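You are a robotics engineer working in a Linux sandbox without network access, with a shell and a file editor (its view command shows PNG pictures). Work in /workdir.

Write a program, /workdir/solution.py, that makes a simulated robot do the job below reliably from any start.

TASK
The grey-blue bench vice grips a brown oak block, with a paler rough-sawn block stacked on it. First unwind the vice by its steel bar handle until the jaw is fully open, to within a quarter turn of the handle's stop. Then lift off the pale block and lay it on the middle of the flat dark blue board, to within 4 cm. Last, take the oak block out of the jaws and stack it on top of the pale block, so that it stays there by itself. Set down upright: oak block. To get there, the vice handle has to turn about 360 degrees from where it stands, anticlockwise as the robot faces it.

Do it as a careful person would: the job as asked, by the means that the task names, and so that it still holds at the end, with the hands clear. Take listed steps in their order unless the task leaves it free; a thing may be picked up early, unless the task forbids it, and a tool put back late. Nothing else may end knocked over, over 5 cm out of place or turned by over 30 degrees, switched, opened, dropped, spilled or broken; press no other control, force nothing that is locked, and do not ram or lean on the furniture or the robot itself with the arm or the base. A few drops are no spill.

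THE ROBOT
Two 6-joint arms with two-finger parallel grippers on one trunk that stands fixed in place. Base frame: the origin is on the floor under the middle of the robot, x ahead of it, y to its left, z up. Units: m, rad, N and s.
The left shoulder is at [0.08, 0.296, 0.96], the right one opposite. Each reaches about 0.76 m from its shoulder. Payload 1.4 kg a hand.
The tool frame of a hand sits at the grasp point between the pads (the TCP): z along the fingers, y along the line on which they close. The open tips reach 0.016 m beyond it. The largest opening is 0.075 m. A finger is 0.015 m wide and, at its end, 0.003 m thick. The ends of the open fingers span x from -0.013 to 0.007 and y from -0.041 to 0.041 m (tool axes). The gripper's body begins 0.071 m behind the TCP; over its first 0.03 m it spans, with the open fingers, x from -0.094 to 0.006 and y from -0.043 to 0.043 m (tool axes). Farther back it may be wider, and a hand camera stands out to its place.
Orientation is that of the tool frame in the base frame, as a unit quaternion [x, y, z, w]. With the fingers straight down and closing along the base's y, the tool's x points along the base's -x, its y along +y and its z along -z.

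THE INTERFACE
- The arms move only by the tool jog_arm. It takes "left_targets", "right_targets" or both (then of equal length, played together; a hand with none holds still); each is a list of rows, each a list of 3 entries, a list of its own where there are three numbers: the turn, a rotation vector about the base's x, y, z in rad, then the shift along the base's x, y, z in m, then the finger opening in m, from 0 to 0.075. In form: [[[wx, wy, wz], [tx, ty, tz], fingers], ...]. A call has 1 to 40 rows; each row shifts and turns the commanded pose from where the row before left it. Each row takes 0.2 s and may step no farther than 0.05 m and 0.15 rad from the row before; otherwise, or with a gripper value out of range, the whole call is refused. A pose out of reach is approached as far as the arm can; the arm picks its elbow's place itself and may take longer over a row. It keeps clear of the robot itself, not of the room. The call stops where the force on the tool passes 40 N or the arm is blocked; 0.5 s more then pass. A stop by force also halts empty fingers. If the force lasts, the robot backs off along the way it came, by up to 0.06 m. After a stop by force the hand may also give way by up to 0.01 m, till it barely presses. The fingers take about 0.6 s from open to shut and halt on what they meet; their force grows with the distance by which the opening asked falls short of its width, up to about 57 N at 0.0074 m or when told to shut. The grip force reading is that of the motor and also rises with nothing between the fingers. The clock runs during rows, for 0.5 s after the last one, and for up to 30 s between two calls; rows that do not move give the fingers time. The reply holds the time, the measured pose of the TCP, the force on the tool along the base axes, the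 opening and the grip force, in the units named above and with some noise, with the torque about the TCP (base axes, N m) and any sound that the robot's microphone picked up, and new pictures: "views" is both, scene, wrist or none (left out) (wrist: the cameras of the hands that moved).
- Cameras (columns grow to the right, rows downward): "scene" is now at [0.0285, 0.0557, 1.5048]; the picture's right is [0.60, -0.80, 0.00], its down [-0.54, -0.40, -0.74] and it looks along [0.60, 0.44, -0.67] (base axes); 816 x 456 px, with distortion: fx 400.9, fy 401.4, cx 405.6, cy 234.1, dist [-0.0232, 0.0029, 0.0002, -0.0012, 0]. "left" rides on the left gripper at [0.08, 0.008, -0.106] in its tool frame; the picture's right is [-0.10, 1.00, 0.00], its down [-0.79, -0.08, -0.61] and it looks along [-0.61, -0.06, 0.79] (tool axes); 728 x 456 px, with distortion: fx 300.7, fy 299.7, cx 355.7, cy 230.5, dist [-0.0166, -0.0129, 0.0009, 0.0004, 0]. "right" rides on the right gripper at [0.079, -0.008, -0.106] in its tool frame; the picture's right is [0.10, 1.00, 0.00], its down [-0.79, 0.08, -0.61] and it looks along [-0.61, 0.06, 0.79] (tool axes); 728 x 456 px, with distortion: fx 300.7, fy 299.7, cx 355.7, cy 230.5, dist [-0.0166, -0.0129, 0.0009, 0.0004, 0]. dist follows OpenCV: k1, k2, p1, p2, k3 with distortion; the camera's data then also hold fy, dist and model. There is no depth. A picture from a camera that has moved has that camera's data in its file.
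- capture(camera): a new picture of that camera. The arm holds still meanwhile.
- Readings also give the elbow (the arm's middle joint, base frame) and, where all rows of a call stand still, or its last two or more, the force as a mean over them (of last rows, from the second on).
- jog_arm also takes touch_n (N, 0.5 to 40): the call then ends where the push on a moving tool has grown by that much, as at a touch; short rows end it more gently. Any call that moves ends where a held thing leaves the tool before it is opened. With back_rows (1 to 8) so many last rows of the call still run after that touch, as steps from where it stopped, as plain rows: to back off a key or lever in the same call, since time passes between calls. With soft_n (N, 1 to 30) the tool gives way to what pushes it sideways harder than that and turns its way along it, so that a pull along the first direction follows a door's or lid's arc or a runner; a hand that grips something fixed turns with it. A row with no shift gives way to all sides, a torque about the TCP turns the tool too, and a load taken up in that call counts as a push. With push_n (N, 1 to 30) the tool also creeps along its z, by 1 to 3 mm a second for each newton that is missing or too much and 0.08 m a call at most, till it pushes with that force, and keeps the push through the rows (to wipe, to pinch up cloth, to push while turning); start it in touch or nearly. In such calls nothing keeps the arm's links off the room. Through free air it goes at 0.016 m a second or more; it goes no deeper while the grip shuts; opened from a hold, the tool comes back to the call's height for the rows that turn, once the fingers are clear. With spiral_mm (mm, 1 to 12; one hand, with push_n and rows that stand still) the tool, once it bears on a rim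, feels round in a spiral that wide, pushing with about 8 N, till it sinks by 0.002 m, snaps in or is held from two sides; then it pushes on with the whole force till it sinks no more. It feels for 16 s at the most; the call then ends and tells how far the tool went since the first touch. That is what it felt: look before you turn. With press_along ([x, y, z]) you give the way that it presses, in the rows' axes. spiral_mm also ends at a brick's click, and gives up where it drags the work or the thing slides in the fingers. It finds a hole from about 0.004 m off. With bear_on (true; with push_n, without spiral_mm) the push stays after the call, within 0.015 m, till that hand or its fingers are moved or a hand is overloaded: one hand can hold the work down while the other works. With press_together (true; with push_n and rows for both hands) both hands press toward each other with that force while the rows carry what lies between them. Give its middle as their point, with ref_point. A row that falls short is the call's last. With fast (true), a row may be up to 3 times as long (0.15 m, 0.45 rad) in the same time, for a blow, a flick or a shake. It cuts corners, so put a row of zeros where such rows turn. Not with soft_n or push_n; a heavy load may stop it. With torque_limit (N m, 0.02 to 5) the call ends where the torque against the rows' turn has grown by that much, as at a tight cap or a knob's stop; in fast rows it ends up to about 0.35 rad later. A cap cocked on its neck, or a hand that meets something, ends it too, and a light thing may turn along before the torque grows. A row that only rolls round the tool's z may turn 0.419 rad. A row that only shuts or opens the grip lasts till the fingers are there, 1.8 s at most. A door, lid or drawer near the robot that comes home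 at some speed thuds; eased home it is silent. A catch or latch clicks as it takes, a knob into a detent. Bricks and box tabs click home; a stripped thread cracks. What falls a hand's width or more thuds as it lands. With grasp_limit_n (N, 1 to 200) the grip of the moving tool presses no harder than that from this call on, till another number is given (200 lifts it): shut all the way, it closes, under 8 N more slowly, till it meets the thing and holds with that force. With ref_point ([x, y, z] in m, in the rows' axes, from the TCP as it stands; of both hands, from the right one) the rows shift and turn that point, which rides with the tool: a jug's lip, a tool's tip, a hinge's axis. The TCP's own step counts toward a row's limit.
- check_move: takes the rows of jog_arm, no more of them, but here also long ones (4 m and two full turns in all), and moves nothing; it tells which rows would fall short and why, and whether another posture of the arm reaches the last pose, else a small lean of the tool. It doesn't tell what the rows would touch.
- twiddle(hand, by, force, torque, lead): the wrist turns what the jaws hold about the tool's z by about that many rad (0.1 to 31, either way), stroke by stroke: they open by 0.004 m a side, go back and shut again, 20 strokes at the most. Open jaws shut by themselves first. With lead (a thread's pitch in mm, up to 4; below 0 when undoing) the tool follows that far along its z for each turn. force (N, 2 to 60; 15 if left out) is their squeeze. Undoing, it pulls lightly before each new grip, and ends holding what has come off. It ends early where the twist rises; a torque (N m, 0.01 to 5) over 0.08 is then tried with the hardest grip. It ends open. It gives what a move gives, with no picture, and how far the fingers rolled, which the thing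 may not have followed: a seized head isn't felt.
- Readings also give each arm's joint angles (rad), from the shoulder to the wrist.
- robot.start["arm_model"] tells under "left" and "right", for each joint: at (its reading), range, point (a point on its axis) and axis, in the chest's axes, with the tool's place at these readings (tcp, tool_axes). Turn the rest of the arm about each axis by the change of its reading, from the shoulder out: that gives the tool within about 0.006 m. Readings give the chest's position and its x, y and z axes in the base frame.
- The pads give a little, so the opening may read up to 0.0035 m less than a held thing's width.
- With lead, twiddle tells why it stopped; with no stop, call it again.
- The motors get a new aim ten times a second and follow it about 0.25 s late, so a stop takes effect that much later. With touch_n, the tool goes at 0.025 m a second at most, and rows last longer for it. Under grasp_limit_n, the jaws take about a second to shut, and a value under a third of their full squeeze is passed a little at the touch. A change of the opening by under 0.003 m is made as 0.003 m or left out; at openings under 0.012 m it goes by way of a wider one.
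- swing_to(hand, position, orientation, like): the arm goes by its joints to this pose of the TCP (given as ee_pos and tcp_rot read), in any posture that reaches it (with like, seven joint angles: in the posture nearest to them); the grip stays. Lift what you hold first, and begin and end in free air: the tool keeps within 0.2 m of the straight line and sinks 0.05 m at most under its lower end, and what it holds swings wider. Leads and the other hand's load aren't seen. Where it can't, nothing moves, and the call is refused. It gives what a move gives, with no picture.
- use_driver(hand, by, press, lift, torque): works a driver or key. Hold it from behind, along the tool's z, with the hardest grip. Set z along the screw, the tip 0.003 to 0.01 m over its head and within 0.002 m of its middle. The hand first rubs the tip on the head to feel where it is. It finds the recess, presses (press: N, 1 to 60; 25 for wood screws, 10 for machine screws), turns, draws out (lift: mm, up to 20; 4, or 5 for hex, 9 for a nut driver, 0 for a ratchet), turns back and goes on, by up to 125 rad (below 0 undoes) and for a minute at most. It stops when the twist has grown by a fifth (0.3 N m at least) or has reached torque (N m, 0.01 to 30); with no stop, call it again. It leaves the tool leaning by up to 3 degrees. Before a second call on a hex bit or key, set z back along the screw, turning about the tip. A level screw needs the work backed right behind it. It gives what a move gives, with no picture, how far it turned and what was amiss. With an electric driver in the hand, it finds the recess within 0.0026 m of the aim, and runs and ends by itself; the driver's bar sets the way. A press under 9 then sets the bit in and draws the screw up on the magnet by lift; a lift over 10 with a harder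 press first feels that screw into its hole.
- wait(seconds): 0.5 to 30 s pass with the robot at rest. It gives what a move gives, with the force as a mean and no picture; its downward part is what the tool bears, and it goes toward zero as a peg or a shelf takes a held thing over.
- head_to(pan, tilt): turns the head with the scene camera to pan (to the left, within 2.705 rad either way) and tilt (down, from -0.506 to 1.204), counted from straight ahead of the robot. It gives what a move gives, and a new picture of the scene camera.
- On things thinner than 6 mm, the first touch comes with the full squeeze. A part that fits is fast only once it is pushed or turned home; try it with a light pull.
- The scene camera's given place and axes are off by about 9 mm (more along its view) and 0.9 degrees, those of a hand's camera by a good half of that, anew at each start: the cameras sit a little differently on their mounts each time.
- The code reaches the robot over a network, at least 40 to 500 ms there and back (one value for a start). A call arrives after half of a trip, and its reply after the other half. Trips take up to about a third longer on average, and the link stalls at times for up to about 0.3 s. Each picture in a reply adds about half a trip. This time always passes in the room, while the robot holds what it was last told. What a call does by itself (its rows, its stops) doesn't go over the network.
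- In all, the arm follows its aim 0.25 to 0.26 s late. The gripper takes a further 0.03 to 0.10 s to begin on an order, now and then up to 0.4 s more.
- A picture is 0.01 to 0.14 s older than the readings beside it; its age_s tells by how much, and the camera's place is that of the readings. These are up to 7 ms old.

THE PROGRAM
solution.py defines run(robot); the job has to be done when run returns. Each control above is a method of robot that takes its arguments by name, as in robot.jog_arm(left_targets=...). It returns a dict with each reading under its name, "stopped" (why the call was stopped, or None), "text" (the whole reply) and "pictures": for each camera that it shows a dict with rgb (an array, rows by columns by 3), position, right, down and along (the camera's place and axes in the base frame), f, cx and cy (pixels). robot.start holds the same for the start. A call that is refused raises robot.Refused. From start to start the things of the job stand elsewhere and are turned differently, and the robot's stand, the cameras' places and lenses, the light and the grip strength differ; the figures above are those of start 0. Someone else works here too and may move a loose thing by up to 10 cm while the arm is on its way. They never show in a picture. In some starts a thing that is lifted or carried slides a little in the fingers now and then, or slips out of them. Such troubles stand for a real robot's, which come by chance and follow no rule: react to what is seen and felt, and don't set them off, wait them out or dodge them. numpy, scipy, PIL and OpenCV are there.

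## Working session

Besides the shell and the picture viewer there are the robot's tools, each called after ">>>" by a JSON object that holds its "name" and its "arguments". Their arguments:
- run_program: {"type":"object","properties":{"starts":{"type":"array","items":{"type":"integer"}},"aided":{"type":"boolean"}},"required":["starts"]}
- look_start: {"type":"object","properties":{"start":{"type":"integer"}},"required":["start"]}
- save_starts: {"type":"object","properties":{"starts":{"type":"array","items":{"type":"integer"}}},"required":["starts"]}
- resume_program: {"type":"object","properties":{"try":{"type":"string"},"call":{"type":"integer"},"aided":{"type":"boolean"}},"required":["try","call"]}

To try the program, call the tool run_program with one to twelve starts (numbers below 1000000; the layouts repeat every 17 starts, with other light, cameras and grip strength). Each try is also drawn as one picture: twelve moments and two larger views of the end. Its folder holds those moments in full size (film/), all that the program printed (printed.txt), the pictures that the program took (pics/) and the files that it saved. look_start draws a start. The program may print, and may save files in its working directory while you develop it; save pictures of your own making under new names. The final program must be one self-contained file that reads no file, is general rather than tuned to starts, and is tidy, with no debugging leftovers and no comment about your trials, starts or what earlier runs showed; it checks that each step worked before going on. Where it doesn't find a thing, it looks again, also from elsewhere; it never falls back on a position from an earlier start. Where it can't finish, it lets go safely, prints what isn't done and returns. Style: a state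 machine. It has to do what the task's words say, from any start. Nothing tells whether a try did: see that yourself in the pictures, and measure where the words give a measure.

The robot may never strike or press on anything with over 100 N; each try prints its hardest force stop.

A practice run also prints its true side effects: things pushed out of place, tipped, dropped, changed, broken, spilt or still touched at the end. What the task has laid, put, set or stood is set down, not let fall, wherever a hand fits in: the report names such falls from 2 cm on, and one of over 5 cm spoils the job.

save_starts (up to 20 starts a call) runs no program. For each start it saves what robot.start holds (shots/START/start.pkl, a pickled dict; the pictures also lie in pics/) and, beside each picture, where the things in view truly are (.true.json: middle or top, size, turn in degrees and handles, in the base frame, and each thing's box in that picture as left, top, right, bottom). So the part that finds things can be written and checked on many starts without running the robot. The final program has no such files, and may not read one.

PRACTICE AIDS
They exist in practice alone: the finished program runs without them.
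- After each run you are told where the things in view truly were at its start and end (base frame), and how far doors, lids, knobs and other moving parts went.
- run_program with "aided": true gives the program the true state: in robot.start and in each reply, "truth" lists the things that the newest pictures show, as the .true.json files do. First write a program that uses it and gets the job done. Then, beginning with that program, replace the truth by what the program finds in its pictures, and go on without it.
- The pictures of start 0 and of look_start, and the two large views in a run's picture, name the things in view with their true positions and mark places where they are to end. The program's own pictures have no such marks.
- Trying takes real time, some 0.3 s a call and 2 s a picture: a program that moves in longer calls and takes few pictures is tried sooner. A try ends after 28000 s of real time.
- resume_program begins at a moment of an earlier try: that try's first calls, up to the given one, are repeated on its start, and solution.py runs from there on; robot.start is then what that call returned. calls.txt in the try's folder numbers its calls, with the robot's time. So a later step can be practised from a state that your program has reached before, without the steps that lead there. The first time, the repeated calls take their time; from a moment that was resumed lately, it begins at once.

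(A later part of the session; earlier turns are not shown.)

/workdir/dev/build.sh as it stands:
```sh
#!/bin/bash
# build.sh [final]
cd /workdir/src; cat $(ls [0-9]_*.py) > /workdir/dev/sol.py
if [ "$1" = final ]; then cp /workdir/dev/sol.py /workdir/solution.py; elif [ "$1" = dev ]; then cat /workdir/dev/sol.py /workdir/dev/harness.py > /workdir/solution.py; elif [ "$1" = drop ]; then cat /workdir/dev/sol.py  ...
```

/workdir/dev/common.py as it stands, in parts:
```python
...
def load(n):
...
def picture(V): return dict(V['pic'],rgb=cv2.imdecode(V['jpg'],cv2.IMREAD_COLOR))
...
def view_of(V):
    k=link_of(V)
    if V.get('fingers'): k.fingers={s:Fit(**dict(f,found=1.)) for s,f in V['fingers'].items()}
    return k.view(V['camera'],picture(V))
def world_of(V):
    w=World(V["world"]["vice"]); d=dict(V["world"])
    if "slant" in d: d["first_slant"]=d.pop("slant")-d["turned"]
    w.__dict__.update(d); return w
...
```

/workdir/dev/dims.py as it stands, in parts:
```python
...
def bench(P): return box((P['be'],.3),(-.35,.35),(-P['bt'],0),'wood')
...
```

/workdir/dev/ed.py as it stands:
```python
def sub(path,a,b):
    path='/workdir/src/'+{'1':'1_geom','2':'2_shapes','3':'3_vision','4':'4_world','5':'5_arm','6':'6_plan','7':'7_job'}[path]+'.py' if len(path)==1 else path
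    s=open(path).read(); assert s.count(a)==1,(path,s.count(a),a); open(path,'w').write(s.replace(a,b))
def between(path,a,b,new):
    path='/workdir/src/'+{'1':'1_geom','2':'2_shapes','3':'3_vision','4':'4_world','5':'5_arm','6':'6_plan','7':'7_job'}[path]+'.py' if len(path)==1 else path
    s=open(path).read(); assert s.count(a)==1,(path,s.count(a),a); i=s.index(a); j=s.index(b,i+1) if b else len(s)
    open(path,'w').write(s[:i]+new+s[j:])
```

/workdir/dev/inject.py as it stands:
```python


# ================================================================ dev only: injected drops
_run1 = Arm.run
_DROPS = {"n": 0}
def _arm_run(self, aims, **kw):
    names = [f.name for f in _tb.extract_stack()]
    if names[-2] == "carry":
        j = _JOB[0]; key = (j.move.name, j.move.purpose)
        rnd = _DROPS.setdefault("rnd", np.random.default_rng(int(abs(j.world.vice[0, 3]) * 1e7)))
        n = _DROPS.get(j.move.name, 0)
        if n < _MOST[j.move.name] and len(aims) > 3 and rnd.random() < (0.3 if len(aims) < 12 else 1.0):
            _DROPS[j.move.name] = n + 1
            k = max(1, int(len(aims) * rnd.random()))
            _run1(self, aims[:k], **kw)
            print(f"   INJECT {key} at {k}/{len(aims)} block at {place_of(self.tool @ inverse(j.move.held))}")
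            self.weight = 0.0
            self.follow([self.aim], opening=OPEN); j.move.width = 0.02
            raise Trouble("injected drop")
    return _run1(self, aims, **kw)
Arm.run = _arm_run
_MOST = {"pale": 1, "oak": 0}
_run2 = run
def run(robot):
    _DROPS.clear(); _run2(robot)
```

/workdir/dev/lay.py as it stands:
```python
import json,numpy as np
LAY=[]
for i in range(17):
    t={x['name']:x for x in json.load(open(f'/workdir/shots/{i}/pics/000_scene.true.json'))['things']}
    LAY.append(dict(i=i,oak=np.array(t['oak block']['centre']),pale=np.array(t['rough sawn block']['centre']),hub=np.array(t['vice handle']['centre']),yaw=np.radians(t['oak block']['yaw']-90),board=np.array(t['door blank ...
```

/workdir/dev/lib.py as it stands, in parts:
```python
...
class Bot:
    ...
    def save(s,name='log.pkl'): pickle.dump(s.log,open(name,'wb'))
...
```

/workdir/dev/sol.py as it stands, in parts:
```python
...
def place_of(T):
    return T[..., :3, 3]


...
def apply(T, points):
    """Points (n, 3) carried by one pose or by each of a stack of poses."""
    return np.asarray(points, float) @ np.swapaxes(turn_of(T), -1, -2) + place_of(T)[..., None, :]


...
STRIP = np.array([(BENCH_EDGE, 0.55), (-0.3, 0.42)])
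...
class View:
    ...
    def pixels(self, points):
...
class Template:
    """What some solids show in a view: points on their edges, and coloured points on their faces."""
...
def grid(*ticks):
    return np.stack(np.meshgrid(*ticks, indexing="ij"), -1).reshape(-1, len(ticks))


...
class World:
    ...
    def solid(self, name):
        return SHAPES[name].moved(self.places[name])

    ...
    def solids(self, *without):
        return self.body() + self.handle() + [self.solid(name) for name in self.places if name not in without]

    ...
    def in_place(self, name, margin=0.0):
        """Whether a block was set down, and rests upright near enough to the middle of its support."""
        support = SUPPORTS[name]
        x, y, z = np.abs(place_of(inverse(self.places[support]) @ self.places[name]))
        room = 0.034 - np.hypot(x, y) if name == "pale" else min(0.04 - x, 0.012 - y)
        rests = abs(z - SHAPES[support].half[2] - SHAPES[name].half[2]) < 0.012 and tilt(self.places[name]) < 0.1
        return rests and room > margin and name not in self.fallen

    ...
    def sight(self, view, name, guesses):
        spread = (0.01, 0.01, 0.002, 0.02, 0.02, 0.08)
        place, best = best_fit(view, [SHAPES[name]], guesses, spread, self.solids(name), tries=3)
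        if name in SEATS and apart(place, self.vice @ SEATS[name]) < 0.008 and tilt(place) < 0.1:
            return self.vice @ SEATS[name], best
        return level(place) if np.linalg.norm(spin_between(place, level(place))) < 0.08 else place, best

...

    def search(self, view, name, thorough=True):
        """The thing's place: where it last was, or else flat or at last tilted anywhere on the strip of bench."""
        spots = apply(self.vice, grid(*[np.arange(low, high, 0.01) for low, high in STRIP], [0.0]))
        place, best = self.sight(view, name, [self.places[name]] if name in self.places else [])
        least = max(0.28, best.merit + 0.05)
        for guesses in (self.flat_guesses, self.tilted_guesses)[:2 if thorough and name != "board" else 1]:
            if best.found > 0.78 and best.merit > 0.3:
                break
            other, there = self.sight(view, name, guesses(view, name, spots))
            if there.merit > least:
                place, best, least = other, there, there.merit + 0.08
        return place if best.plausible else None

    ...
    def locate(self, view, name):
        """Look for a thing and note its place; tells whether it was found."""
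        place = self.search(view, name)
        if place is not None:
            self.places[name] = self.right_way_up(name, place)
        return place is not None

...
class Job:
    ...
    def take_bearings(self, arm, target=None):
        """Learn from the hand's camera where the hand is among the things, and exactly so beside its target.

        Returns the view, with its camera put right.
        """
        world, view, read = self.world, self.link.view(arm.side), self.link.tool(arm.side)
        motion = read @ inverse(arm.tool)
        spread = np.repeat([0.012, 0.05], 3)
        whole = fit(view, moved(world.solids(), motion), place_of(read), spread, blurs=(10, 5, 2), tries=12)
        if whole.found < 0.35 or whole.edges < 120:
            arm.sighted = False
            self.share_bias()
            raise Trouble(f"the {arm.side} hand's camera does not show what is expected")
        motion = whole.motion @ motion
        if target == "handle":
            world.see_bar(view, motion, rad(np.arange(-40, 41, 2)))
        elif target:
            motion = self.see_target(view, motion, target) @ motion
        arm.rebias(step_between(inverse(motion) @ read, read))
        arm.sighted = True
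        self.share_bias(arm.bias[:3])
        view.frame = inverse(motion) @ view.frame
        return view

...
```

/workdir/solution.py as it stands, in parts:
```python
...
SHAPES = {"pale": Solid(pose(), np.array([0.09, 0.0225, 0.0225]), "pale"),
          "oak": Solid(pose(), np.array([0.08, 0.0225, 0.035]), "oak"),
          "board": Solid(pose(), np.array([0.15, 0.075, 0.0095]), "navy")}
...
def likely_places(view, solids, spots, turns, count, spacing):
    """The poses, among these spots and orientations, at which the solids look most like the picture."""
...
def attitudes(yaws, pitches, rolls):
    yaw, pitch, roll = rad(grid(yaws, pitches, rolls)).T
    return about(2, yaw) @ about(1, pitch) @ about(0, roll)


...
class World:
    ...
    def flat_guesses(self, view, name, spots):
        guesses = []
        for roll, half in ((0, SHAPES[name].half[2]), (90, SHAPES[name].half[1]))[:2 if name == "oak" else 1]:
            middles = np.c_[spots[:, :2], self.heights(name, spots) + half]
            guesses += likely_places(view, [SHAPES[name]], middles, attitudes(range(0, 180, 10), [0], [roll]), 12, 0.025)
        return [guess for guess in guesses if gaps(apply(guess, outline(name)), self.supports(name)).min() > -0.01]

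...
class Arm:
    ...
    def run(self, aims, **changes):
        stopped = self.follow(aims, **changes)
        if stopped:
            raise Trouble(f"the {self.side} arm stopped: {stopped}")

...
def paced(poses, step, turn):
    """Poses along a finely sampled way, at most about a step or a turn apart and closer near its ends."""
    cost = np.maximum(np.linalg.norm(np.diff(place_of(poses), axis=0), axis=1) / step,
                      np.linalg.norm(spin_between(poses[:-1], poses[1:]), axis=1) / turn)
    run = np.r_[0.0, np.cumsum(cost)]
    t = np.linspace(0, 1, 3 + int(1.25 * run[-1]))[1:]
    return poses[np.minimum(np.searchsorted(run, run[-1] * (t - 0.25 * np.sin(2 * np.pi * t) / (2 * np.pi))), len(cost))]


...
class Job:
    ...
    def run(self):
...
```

View /tmp/a.png

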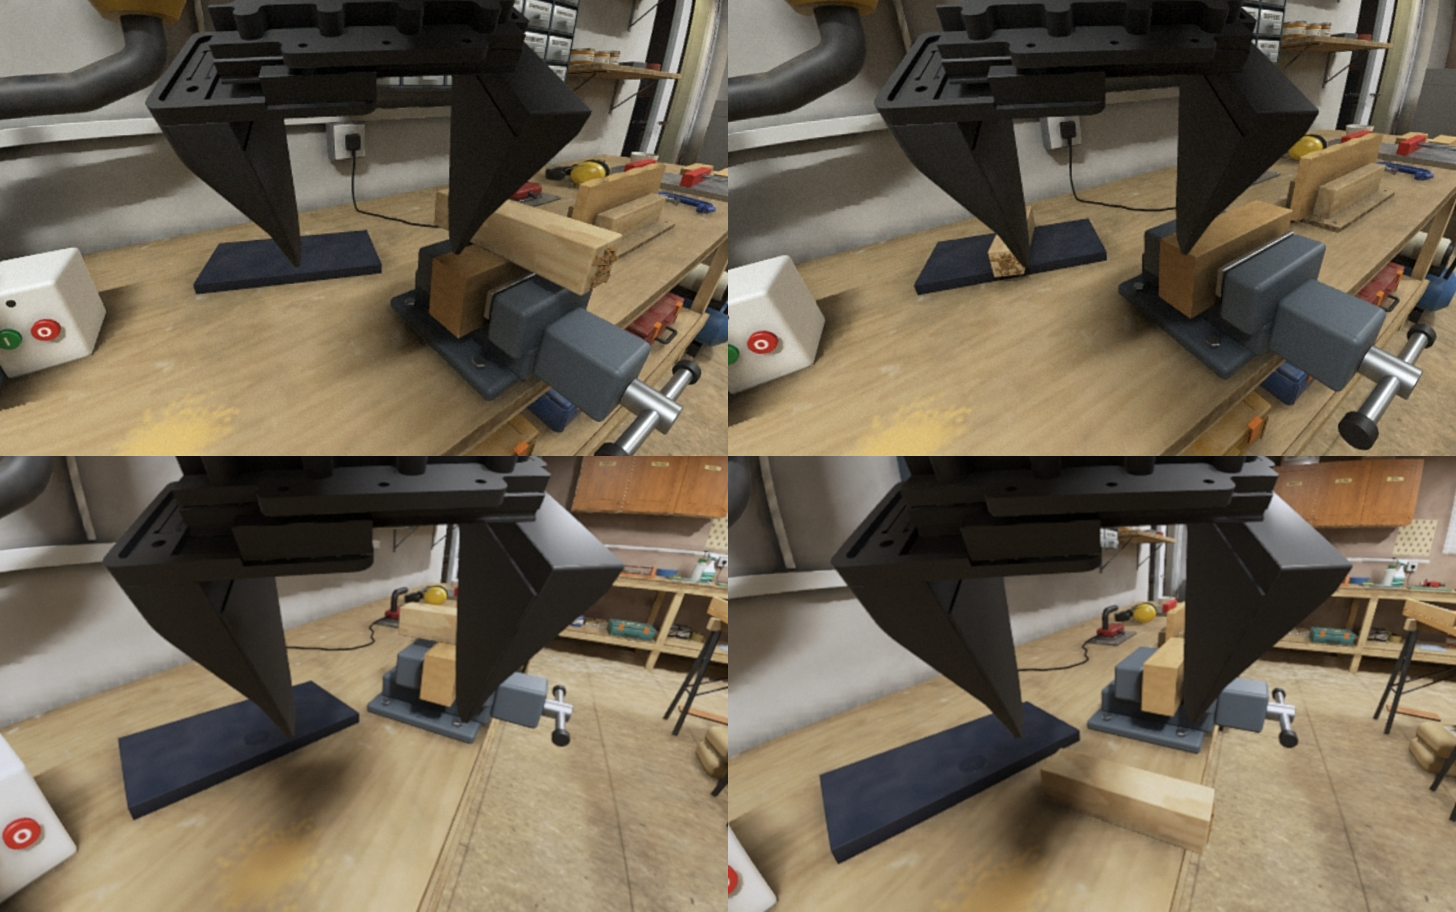

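```bash
cd /workdir; grep -h "fit v.* take_bearings" runs/0{09,10,11,13,14,15,16,18}_*/printed.txt | sed 's/.*col=\([0-9.]*\).*/\1/' | sort -n | head -3; python dev/show.py 18_77 84 112 | grep -vE "settle|^==|->" | cut -c1-190; echo; python dev/show.py 18_83 84 108 | grep -E "truth|let_go|set_down|pale|capture" | cut -c1-190
```

```text
0.31
0.31
0.32
 #84 capture pick/take_bearings
 truth pale[0.642, 0.608, 0.941]y108t0 oak[0.524, 0.284, 0.995]y135t0 board[0.648, 0.615, 0.909]y-64t0 h5.0
 fit v24 take_bearings moved=[3 -4 1] [-0.5 -2.9 0.2] found=0.67 col=0.60 n=631 merit=0.31
 fit v24 <lambda> oak [0.527 0.274 0.996] y131.6 t2.3 -true=[3 -9 1] moved=[0 0 0] [0.4 -0.3 0] found=0.92 col=1.00 n=84 merit=0.71
 fit v24 <lambda> oak [0.527 0.274 0.996] y131.5 t2.3 -true=[3 -9 1] moved=[-1 0 0] [0.4 -0.3 -0.1] found=0.93 col=1.00 n=84 merit=0.73
 #85 pick/move l n=1 t=228.9 p=[0.420 0.399 1.042] e=[-1 2 -4] [1 0 0] w=0.074 F=[4.4, 3.3, 1.5] m=75
 #87 pick/grip/move l n=8 t=232.3 p=[0.468 0.352 1.001] e=[0 1 1] [0 0 0] w=0.074 F=[-0.8, 2.4, 3.6] m=97
 #88 pick/grip/hold l n=1 t=234.1 p=[0.466 0.350 1.000] e=[-2 -1 1] [0 0 0] w=0.045 F=[-4.7, -1.3, 2.3] m=97
 #89 pick/draw_out/move l n=5 t=235.8 p=[0.444 0.365 1.000] e=[1 -1 0] [0 0 -1] w=0.045 F=[5.8, 0.8, -0.2] m=91
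 #90 pick/draw_out/relax l n=1 t=236.6 p=[0.444 0.364 1.000] e=[0 0 0] [0 0 0] w=0.044 F=[1.6, 1.3, 0.6] m=89
 #91 pick/draw_out/hold l n=1 t=237.7 p=[0.444 0.365 1.000] e=[0 0 0] [0 0 0] w=0.074 F=[0.0, -0.8, -0.8] m=89
 #92 draw_out/grip/move l n=3 t=239.0 p=[0.463 0.349 0.996] e=[-1 2 -3] [0 0 0] w=0.074 F=[-4.8, -0.8, -1.2] m=98
 #94 draw_out/grip/hold l n=1 t=242.0 p=[0.466 0.350 0.998] e=[1 2 -2] [1 0 0] w=0.045 F=[1.0, 1.2, -0.7] m=98
 #95 pick/lift/hold l n=4 t=243.5 p=[0.466 0.349 0.999] e=[1 1 -1] [0 0 0] w=0.045 F=[1.5, 1.9, -2.2] m=98
 #96 pick/lift/move l n=5 t=245.2 p=[0.464 0.348 1.026] e=[-1 0 -3] [0 1 0] w=0.045 F=[4.8, 2.5, -4.5] m=98
 #97 carry l n=5 t=247.0 p=[0.463 0.348 1.067] e=[-2 1 -2] [0 0 0] w=0.045 F=[-7.5, -4.1, -8.8] m=92
 #98 carry l n=25 t=252.7 p=[0.593 0.612 1.033] e=[-2 -1 0] [0 0 0] w=0.045 F=[-8.8, -5.7, -6.0] m=19
 #99 capture carry
 truth pale[0.642, 0.608, 0.941]y108t0 oak[0.652, 0.611, 1.027]y-165t3 board[0.648, 0.615, 0.909]y-64t0 h5.0
 fit v25 see_held oak [0.650 0.625 1.032] y16.3 t0.5 -true=[-1 15 5] moved=[3 -1 2] [-0.4 -0.1 -2.1] found=0.95 col=0.93 n=42 merit=0.64
 fit v25 search pale [0.642 0.626 0.943] y18.7 t0.5 -true=[0 18 2] moved=[-7 -2 0] [-0.2 -0.4 0.1] found=0.90 col=0.56 n=66 merit=0.46
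 #100 place/move l n=1 t=254.6 p=[0.592 0.613 1.027] e=[0 1 -4] [0 1 0] w=0.045 F=[6.4, 4.6, -1.6] m=24
 #103 place l n=8 t=259.0 p=[0.592 0.612 1.006] e=[1 0 5] [0 -1 0] w=0.045 F=[6.8, 4.8, -0.9] m=38
 #104 place/set_down/hold l n=5 t=260.7 p=[0.592 0.611 1.004] e=[1 -1 3] [0 0 0] w=0.045 F=[9.5, 7.3, 3.4] m=38
 #105 place/set_down/move l n=3 t=262.0 p=[0.593 0.612 1.003] e=[1 0 10] [1 -1 0] w=0.044 F=[6.0, 4.0, 4.8] m=41
 #106 capture place
 truth pale[0.642, 0.608, 0.941]y108t0 oak[0.65, 0.615, 1.0]y-162t2 board[0.648, 0.615, 0.909]y-64t0 h5.0
 fit v26 see_held oak [0.652 0.633 1.001] y18.7 t0.2 -true=[3 19 1] moved=[3 6 1] [-0.2 -0.1 0.4] found=0.98 col=0.95 n=35 merit=0.65
 fit v26 see_held oak [0.654 0.635 1.001] y18.6 t0.2 -true=[4 20 1] moved=[0 4 0] [-0.1 -0.2 0.3] found=0.89 col=0.96 n=34 merit=0.54
 #107 place/let_go/relax l n=1 t=263.9 p=[0.592 0.612 1.003] e=[-1 1 0] [0 0 0] w=0.044 F=[-4.5, -4.1, -2.1] m=41
 #108 place/let_go/hold l n=1 t=264.9 p=[0.592 0.613 1.003] e=[-1 1 0] [0 0 0] w=0.074 F=[-4.3, -3.3, -2.2] m=41
 #109 place/let_go l n=8 t=267.2 p=[0.531 0.589 1.045] e=[0 2 -3] [0 0 0] w=0.074 F=[5.5, 2.1, 0.9] m=74
 #110 assess/park/travel l n=17 t=271.4 p=[0.194 0.595 1.271] e=[-2 1 -2] [0 1 0] w=0.074 F=[-0.6, -0.7, -3.7] m=77
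 #111 capture assess
 truth pale[0.642, 0.608, 0.941]y108t0 oak[0.65, 0.614, 0.999]y-163t0 board[0.648, 0.615, 0.909]y-64t0 h5.0
 fit v27 search board [0.649 0.632 0.912] y116.5 t0.6 -true=[2 17 4] moved=[0 0 0] [0.5 0.3 0.1] found=1.00 col=0.64 n=98 merit=0.65
 fit v27 search oak [0.652 0.631 1.001] y18.0 t0.4 -true=[2 18 2] moved=[0 -2 0] [0.4 -0.2 -0.7] found=0.93 col=0.94 n=95 merit=0.72
 fit v27 search pale [0.638 0.667 0.944] y41.3 t0.1 -true=[-3 60 4] moved=[-1 1 0] [0.1 0.1 1.3] found=0.83 col=0.55 n=49 merit=0.36  (+12 next ['0.34', '0.33'])
 MOVE oak left aside d=-0.000 h=0.025 pitch=20 goal=[0.411 0.434 0.935] y46
 #112 pick/travel l n=16 t=288.2 p=[0.540 0.595 1.068] e=[0 1 -1] [0 1 0] w=0.074 F=[-1.4, 0.0, 2.0] m=107

 #84 place/let_go/relax r n=1 t=231.1 p=[0.565 0.147 0.929] e=[1 -1 0] [0 0 0] w=0.044 F=[-6.0, -5.8, -1.4] m=33
 #85 place/let_go/hold r n=1 t=232.7 p=[0.565 0.147 0.929] e=[1 -1 1] [0 0 0] w=0.074 F=[-0.2, 0.5, -0.5] m=33
 #86 place/let_go r n=11 t=235.8 p=[0.496 0.081 0.981] e=[0 -1 -2] [0 0 1] w=0.074 F=[5.4, 5.5, 0.5] m=103
 #88 capture assess
 truth pale[0.567, 0.17, 0.922]y134t0 oak[0.736, 0.001, 0.995]y135t0 board[0.749, 0.319, 0.909]y115t0 h1.8
 fit v21 search pale [0.580 0.171 0.922] y43.2 t0.4 -true=[14 2 1] moved=[0 0 0] [-0.2 -0.1 0.1] found=0.93 col=0.74 n=103 merit=0.62
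 #93 capture find/look_by_hand/take_bearings
 MOVE pale left lay d=0.056 h=0.004 pitch=35 goal=[0.766 0.320 0.941] y6
 #96 capture pick/take_bearings
 truth pale[0.6, 0.219, 0.922]y133t0 oak[0.736, 0.001, 0.995]y135t0 board[0.749, 0.319, 0.909]y115t0 h1.8
 fit v26 <lambda> pale [0.577 0.160 0.946] y41.0 t4.0 -true=[-23 -58 25] moved=[-2 2 2] [0.5 -1.1 -0.2] found=0.39 col=0.63 n=88 merit=0.09
 fit v26 <lambda> pale [0.537 0.206 0.941] y44.5 t2.2 -true=[-63 -13 20] moved=[-42 47 -3] [-0.6 0.5 3.3] found=0.48 col=0.98 n=136 merit=0.20
pick: the pale block is not where it was
 #98 capture assess
 fit v27 search pale [0.615 0.221 0.921] y42.1 t0.6 -true=[15 2 0] moved=[-19 -16 -1] [-0.2 -0.6 2.1] found=0.91 col=0.72 n=103 merit=0.58  (+10 next ['0.57', '0.56'])
 MOVE pale left lay d=0.056 h=0.004 pitch=35 goal=[0.765 0.320 0.941] y6
 #100 capture pick/take_bearings
 fit v28 <lambda> pale [0.603 0.213 0.944] y41.5 t4.6 -true=[4 -6 22] moved=[3 3 -1] [0.6 -0.6 0] found=0.75 col=0.33 n=92 merit=0.26
 fit v28 <lambda> pale [0.600 0.211 0.945] y42.0 t4.0 -true=[0 -8 23] moved=[-1 1 0] [0.2 -0.1 0.5] found=0.77 col=0.29 n=93 merit=0.26
```

```bash
cd /workdir; grep -E "fit v27 .* pale|fit v3[5-9] search pale" runs/018_start77/printed.txt | cut -c1-170 | head -24; python - <<'E'
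import sys; sys.path.insert(0,'/workdir/dev')
from common import *
from PIL import Image
L=load('18_77'); ims=[]
for k in (27,len(L['views'])-1):
    V=L['views'][k]; v=view_of(V); w=world_of(V); im=picture(V)['rgb']; c=np.rint(v.pixels(place_of(w.places['pale']))).astype(int)
    crop=cv2.resize(im[c[1]-50:c[1]+40,c[0]-50:c[0]+50],None,fx=6,fy=6,interpolation=cv2.INTER_CUBIC); ims.append(crop.copy())
    t=Template(v,[w.solid('pale')],w.solids('pale'))
    for p in v.pixels(t.points): cv2.circle(crop,tuple(np.rint((p-c+50+.5)*6).astype(int)),2,(0,255,0),-1)
    ims.append(crop)
Image.fromarray(np.vstack([np.hstack(ims[i:i+2]) for i in (0,2)])).save('/tmp/a.png')
E
```

```text
      fit v27 search pale [0.6409 0.6246 0.9428] y19.2 t0.2 -true=[-1. 17.  2.] moved=[-8. -3. -0.] [ 0.1 -0.2  0.5] found=0.73 col=0.57 n=59 merit=0.29
      fit v27 search pale [0.6387 0.6676 0.9446] y41.3 t0.1 -true=[-3. 60.  4.] moved=[-1.  1. -0.] [0.1 0.1 1.3] found=0.83 col=0.55 n=49 merit=0.36
      fit v27 search pale [0.6178 0.6475 0.9447] y42.6 t0.1 -true=[-24.  39.   4.] moved=[-0.  2.  0.] [-0.1 -0.   2.6] found=0.77 col=0.56 n=57 merit=0.33
      fit v27 search pale [0.9033 0.6644 0.9237] y130.4 t0.1 -true=[261.  56. -17.] moved=[2. 2. 0.] [-0.1  0.   0.4] found=0.39 col=0.46 n=48 merit=0.07
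      fit v27 search pale [0.9922 0.5321 0.9234] y129.5 t0.1 -true=[350. -76. -18.] moved=[-2.  3. -0.] [-0.1 -0.1 -0.5] found=0.54 col=0.59 n=78 merit=0.17
      fit v27 search pale [0.664  0.6891 0.9448] y39.9 t0.1 -true=[22. 81.  4.] moved=[4. 1. 0.] [ 0.1 -0.  -0.1] found=0.68 col=0.61 n=38 merit=0.24
      fit v27 search pale [0.7769 0.7474 0.9237] y18.2 t0.1 -true=[135. 139. -17.] moved=[4. 1. 0.] [ 0.  -0.1 -1.8] found=0.85 col=0.68 n=23 merit=0.34
      fit v27 search pale [0.6994 0.8294 0.9232] y129.5 t0.1 -true=[ 57. 221. -18.] moved=[-2. -1. -0.] [-0.   0.1 -0.5] found=0.44 col=0.58 n=54 merit=0.11
      fit v27 search pale [0.7024 0.4596 0.9232] y27.2 t0.1 -true=[  60. -148.  -18.] moved=[-2. -3. -0.] [ 0.  -0.1 -2.8] found=0.40 col=0.61 n=65 merit=0.10
      fit v27 search pale [0.5929 0.1368 0.9233] y119.5 t0.1 -true=[ -49. -471.  -18.] moved=[-2.  1. -0.] [ 0.  -0.  -0.5] found=0.34 col=0.70 n=79 merit=0.08
      fit v27 search pale [0.5798 0.9055 0.9233] y158.5 t0.0 -true=[-62. 297. -18.] moved=[-1. -1. -0.] [-0.   0.  -1.5] found=0.33 col=0.64 n=78 merit=0.07
      fit v27 search pale [0.663  0.8528 0.9234] y131.3 t0.2 -true=[ 21. 245. -18.] moved=[-3.  2. -0.] [-0.2 -0.1  1.3] found=0.38 col=0.59 n=76 merit=0.09
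      fit v27 search pale [1.0146 0.5514 0.9234] y140.9 t0.2 -true=[373. -57. -18.] moved=[-0.  1. -0.] [-0.1 -0.1  0.9] found=0.46 col=0.48 n=77 merit=0.11
      fit v35 search pale [0.6374 0.6222 0.9448] y19.6 t0.2 -true=[-5. 14.  4.] moved=[-2. -1. -0.] [ 0.2 -0.1  0.6] found=0.83 col=0.56 n=72 merit=0.39
```

View /tmp/a.png

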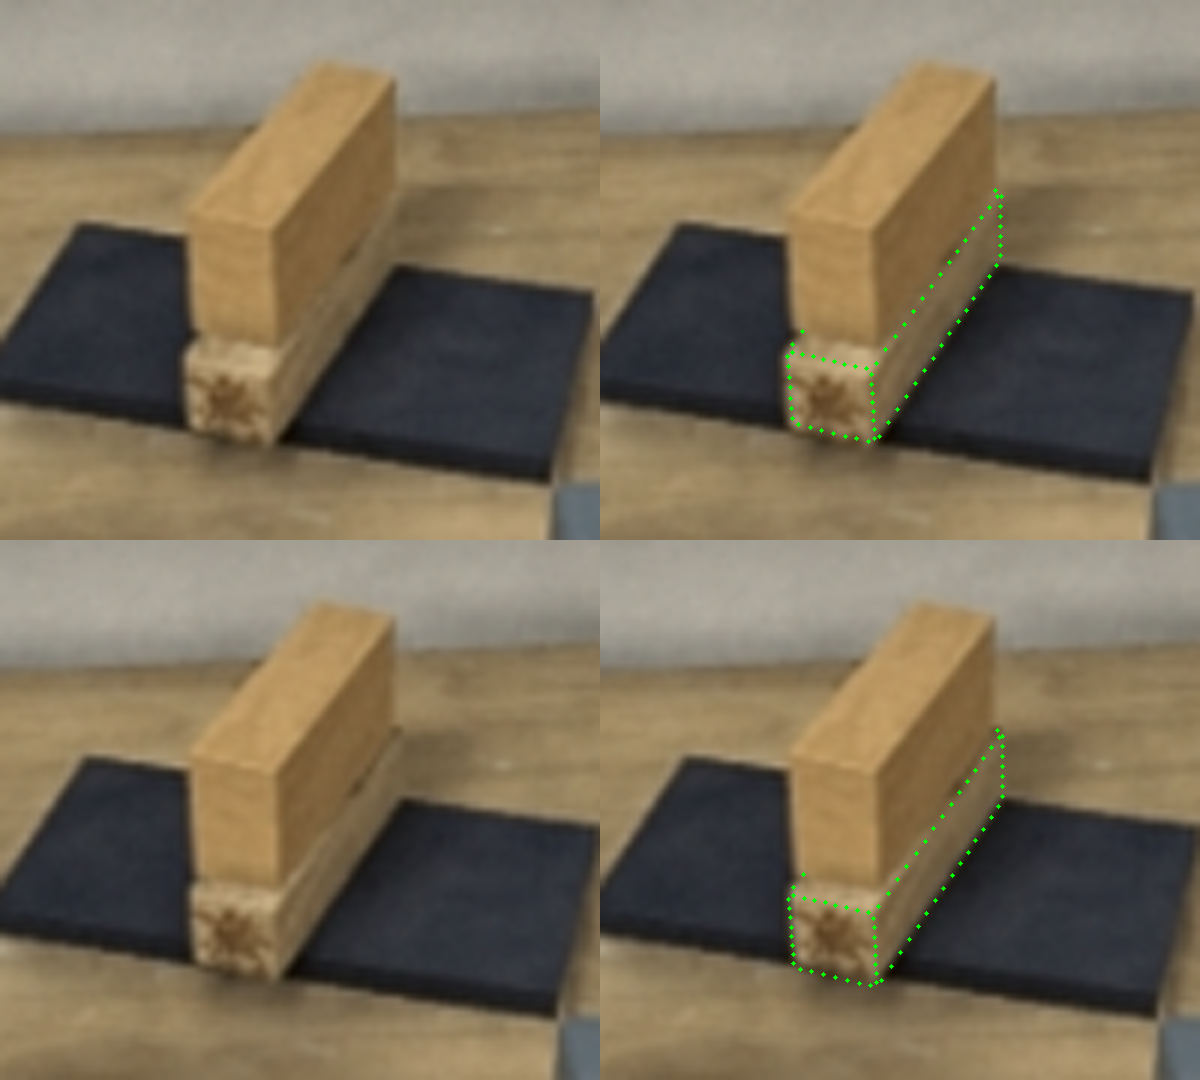

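```bash
cd /workdir; cat > dev/rivals.py <<'E'
import glob,re,numpy as np,sys
rows=[]
for f in sorted(glob.glob('/workdir/runs/0*_start*/printed.txt')):
    if int(f.split('/')[-2][:3])<9: continue
    groups={}; state=''; off={}
    for l in open(f):
        if l.startswith('=='): state=l.split()[1]
        m=re.match(r'\s+fit v(\d+) search (\w+) \[(.*?)\] y(\S+) t(\S+) -true=\[(.*?)\].*found=(\S+) col=(\S+) n=(\d+) merit=(\S+)',l)
        if m: groups.setdefault((int(m[1]),m[2],state),[]).append((np.array(m[6].split(),float),float(m[7]),float(m[8]),int(m[9]),float(m[10])))
    offs=[max(g,key=lambda e:e[4])[0] for (v,n,s),g in groups.items() if n=='board']
    if not offs: continue
    o=np.median(offs,0)
    for (v,n,s),g in groups.items():
        if len(g)>1:
            e0=np.linalg.norm(g[0][0]-o); alt=max(g[1:],key=lambda e:e[4]); e1=np.linalg.norm(alt[0]-o)
            if g[0][1]>.5 and g[0][4]>.12: rows.append((f.split('/')[-2],v,n,s,round(e0),g[0][1],g[0][4],round(e1),alt[1],alt[4]))
print('last place right, rival wrong:')
for r in rows:
    if r[4]<15 and r[7]>=15: print(*r)
print('last place wrong:')
for r in rows:
    if r[4]>=15 and r[7]<15: print(*r)
E
python dev/rivals.py
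```

```text
last place right, rival wrong:
009_start21 19 oak ASSESS 5 0.92 0.66 17 0.51 0.19
009_start23 1 board SURVEY 2 0.96 0.61 107 0.51 0.14
010_start35 1 board SURVEY 3 1.0 0.73 98 0.5 0.16
010_start35 7 pale ASSESS 3 0.76 0.41 310 0.56 0.21
010_start40 1 board SURVEY 3 0.91 0.51 15 0.59 0.24
010_start41 7 pale ASSESS 5 0.87 0.51 38 0.7 0.35
010_start47 1 board SURVEY 1 1.0 0.76 108 0.58 0.19
011_start52 1 board SURVEY 2 1.0 0.76 26 0.65 0.33
011_start57 1 board SURVEY 2 0.98 0.63 109 0.63 0.2
013_start57 1 board SURVEY 1 0.98 0.62 108 0.61 0.19
014_start61 16 oak ASSESS 5 0.92 0.67 310 0.77 0.32
015_start66 15 oak ASSESS 4 0.99 0.74 111 0.89 0.49
016_start70 7 pale ASSESS 2 0.92 0.64 562 0.46 0.12
016_start71 7 pale ASSESS 6 0.88 0.57 191 0.93 0.34
016_start75 7 pale ASSESS 3 0.87 0.43 220 0.57 0.16
017_start77 15 pale ASSESS 8 0.9 0.59 128 0.59 0.23
017_start78 15 pale ASSESS 10 0.91 0.6 561 0.62 0.26
018_start77 27 pale ASSESS 3 0.73 0.29 43 0.83 0.36
last place wrong:
009_start23 9 pale ASSESS 60 0.59 0.24 3 0.89 0.55
009_start27 13 pale ASSESS 31 0.65 0.33 4 0.89 0.63
011_start57 13 oak ASSESS 41 0.67 0.38 1 0.91 0.69
015_start62 40 pale ASSESS 23 0.78 0.41 4 0.82 0.45
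015_start62 52 pale ASSESS 23 0.78 0.41 9 0.54 0.19
016_start73 7 pale ASSESS 100 0.64 0.25 7 0.93 0.62
018_start83 17 pale ASSESS 48 0.54 0.21 5 0.79 0.39
```

```bash
cd /workdir; python - <<'E'
import sys; sys.path.insert(0,'/workdir/dev')
from ed import *
sub('7','whole.found < 0.35 or whole.edges < 120','whole.found < 0.35 or whole.colour < 0.15')
between('4','    def search(self','        for guesses in (self.flat','''    def search(self, view, name, thorough=True):
        """The thing's place: where it last was, or else flat or at last tilted anywhere on the strip of bench.

        Little shows of the pale block under the oak one, but that this rests on it is proof enough.
        """
        place, best = self.sight(view, name, [self.places[name]] if name in self.places else [])
        if thorough and best.plausible and name == "pale" and "oak" in self.places and self.in_place("oak"):
            return place
        spots = apply(self.vice, grid(*[np.arange(low, high, 0.01) for low, high in STRIP], [0.0]))
        least = max(0.28, best.merit + 0.05)
''')
E
bash dev/build.sh; python - <<'E'
import sys; sys.path.insert(0,'/workdir/dev')
from common import *
L=load('18_77'); V=L['views'][27]; v=view_of(V); w=world_of(V)
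print([w.locate(v,n) for n in ('board','oak','pale')], w.in_place('oak'), w.in_place('pale'))
E
awk 'length>120{print FILENAME": "FNR": "length}' src/*.py; for f in src/*.py; do echo "$f: head $(head -3 $f | cut -c1-20 | tr '\n' '|') tail $(tail -3 $f | cut -c1-20| tr '\n' '|')"; done
```

```text
[True, True, True] True True
src/4_world.py: 138: 121
src/6_plan.py: 71: 121
src/1_geom.py: head """Unwind a bench vi|from dataclasses imp|from enum import Enu| tail     return least_squ|||
src/2_shapes.py: head |# ------------------|| tail     links = [solid.m|    return links + m||
src/3_vision.py: head |# ------------------|| tail def grid(*ticks):|    return np.stack(||
src/4_world.py: head |# ------------------|| tail         if place is |            self.pla|        return place|
src/5_arm.py: head |# ------------------|| tail     def grips(self, |        return abs(s||
src/6_plan.py: head |# ------------------|| tail             best_wor|    return best_wort||
src/7_job.py: head |# ------------------|| tail |def run(robot):|    Job(robot).run()|
```

```bash
cd /workdir; python - <<'E'
import sys; sys.path.insert(0,'/workdir/dev')
from ed import *
sub('4','''            guesses += likely_places(view, [SHAPES[name]], middles, attitudes(range(0, 180, 10), [0], [roll]), 12, 0.025)
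''','''            turns = attitudes(range(0, 180, 10), [0], [roll])
            guesses += likely_places(view, [SHAPES[name]], middles, turns, 12, 0.025)
''')
sub('6','''    return poses[np.minimum(np.searchsorted(run, run[-1] * (t - 0.25 * np.sin(2 * np.pi * t) / (2 * np.pi))), len(cost))]
''','''    eased = t - 0.25 * np.sin(2 * np.pi * t) / (2 * np.pi)
    return poses[np.minimum(np.searchsorted(run, run[-1] * eased), len(cost))]
''')
import glob
fs=sorted(glob.glob('/workdir/src/[0-9]_*.py'))
for k,f in enumerate(fs):
    s=open(f).read().strip('\n')+'\n'
    open(f,'w').write(('\n\n' if k else '')+s)
E
bash dev/build.sh final; python - <<'E'
import ast,re,collections
s=open('/workdir/solution.py').read(); t=ast.parse(s)
words=collections.Counter(re.findall(r'\w+',s))
defs=set()
for n in ast.walk(t):
    if isinstance(n,(ast.FunctionDef,ast.ClassDef)): defs.add(n.name)
    if isinstance(n,ast.Name) and isinstance(n.ctx,ast.Store): defs.add(n.id)
    if isinstance(n,ast.Attribute) and isinstance(n.ctx,ast.Store): defs.add(n.attr)
    if isinstance(n,ast.alias): defs.add(n.asname or n.name)
    if isinstance(n,ast.arg): defs.add(n.arg)
print('once only:',[d for d in defs if words[d]<2])
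for f in ast.walk(t):
    if isinstance(f,ast.FunctionDef):
        st={n.id for n in ast.walk(f) if isinstance(n,ast.Name) and isinstance(n.ctx,ast.Store)}|{a.arg for a in f.args.args}
        ld={n.id for n in ast.walk(f) if isinstance(n,ast.Name) and isinstance(n.ctx,ast.Load)}
        if st-ld-{'_'}: print(f.name,'unused',st-ld)
print(len(s.splitlines()), max(map(len,s.splitlines())), re.findall(r'\n{4,}',s), [l for l in s.splitlines() if re.search(r'truth|trial|debug|open\(|pickle|start \d',l)])
E
grep -n "print(" solution.py; grep -n "#" solution.py
```

```text
once only: ['assess', 'survey', 'recover', 'carry', 'pick', '__post_init__']
1675 119 [] []
1324:            print(f"{state.name.lower()}: {trouble}")
1390:            print("The vice is open, the pale block lies on the board and the oak block stands on it.")
1484:                print(f"give_up: {trouble}")
1485:        print("Not done: " + "; ".join(STEPS[self.steps_done:]) + ".")
16:# ---------------------------------------------------------------- poses (4 x 4 matrices, also in stacks)
111:# ---------------------------------------------------------------- the arms
119:# Within these angles the elbow stays bent and no joint meets its end.
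162:# ---------------------------------------------------------------- shapes of the things and of the robot
203:# The loose things, each about its own middle with its length along x.
210:# The vice's frame lies on the bench under the gripped block, with x along the screw, away from the handle.
215:# The arms keep to the strip of bench round the vice; the wall and the tools to either side are kept clear of.
272:# Spheres and boxes of the upper arm, the forearm and the wrist link, each in its own frame.
296:# ---------------------------------------------------------------- seeing: models of the things are fitted to pictures
607:# ---------------------------------------------------------------- what is known of the bench
797:# ---------------------------------------------------------------- driving the arms
975:# ---------------------------------------------------------------- planning grips and ways
1279:# ---------------------------------------------------------------- the job
1327:    # ------------------------------------------------------------ states
1488:    # ------------------------------------------------------------ looking
1578:    # ------------------------------------------------------------ moving
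```

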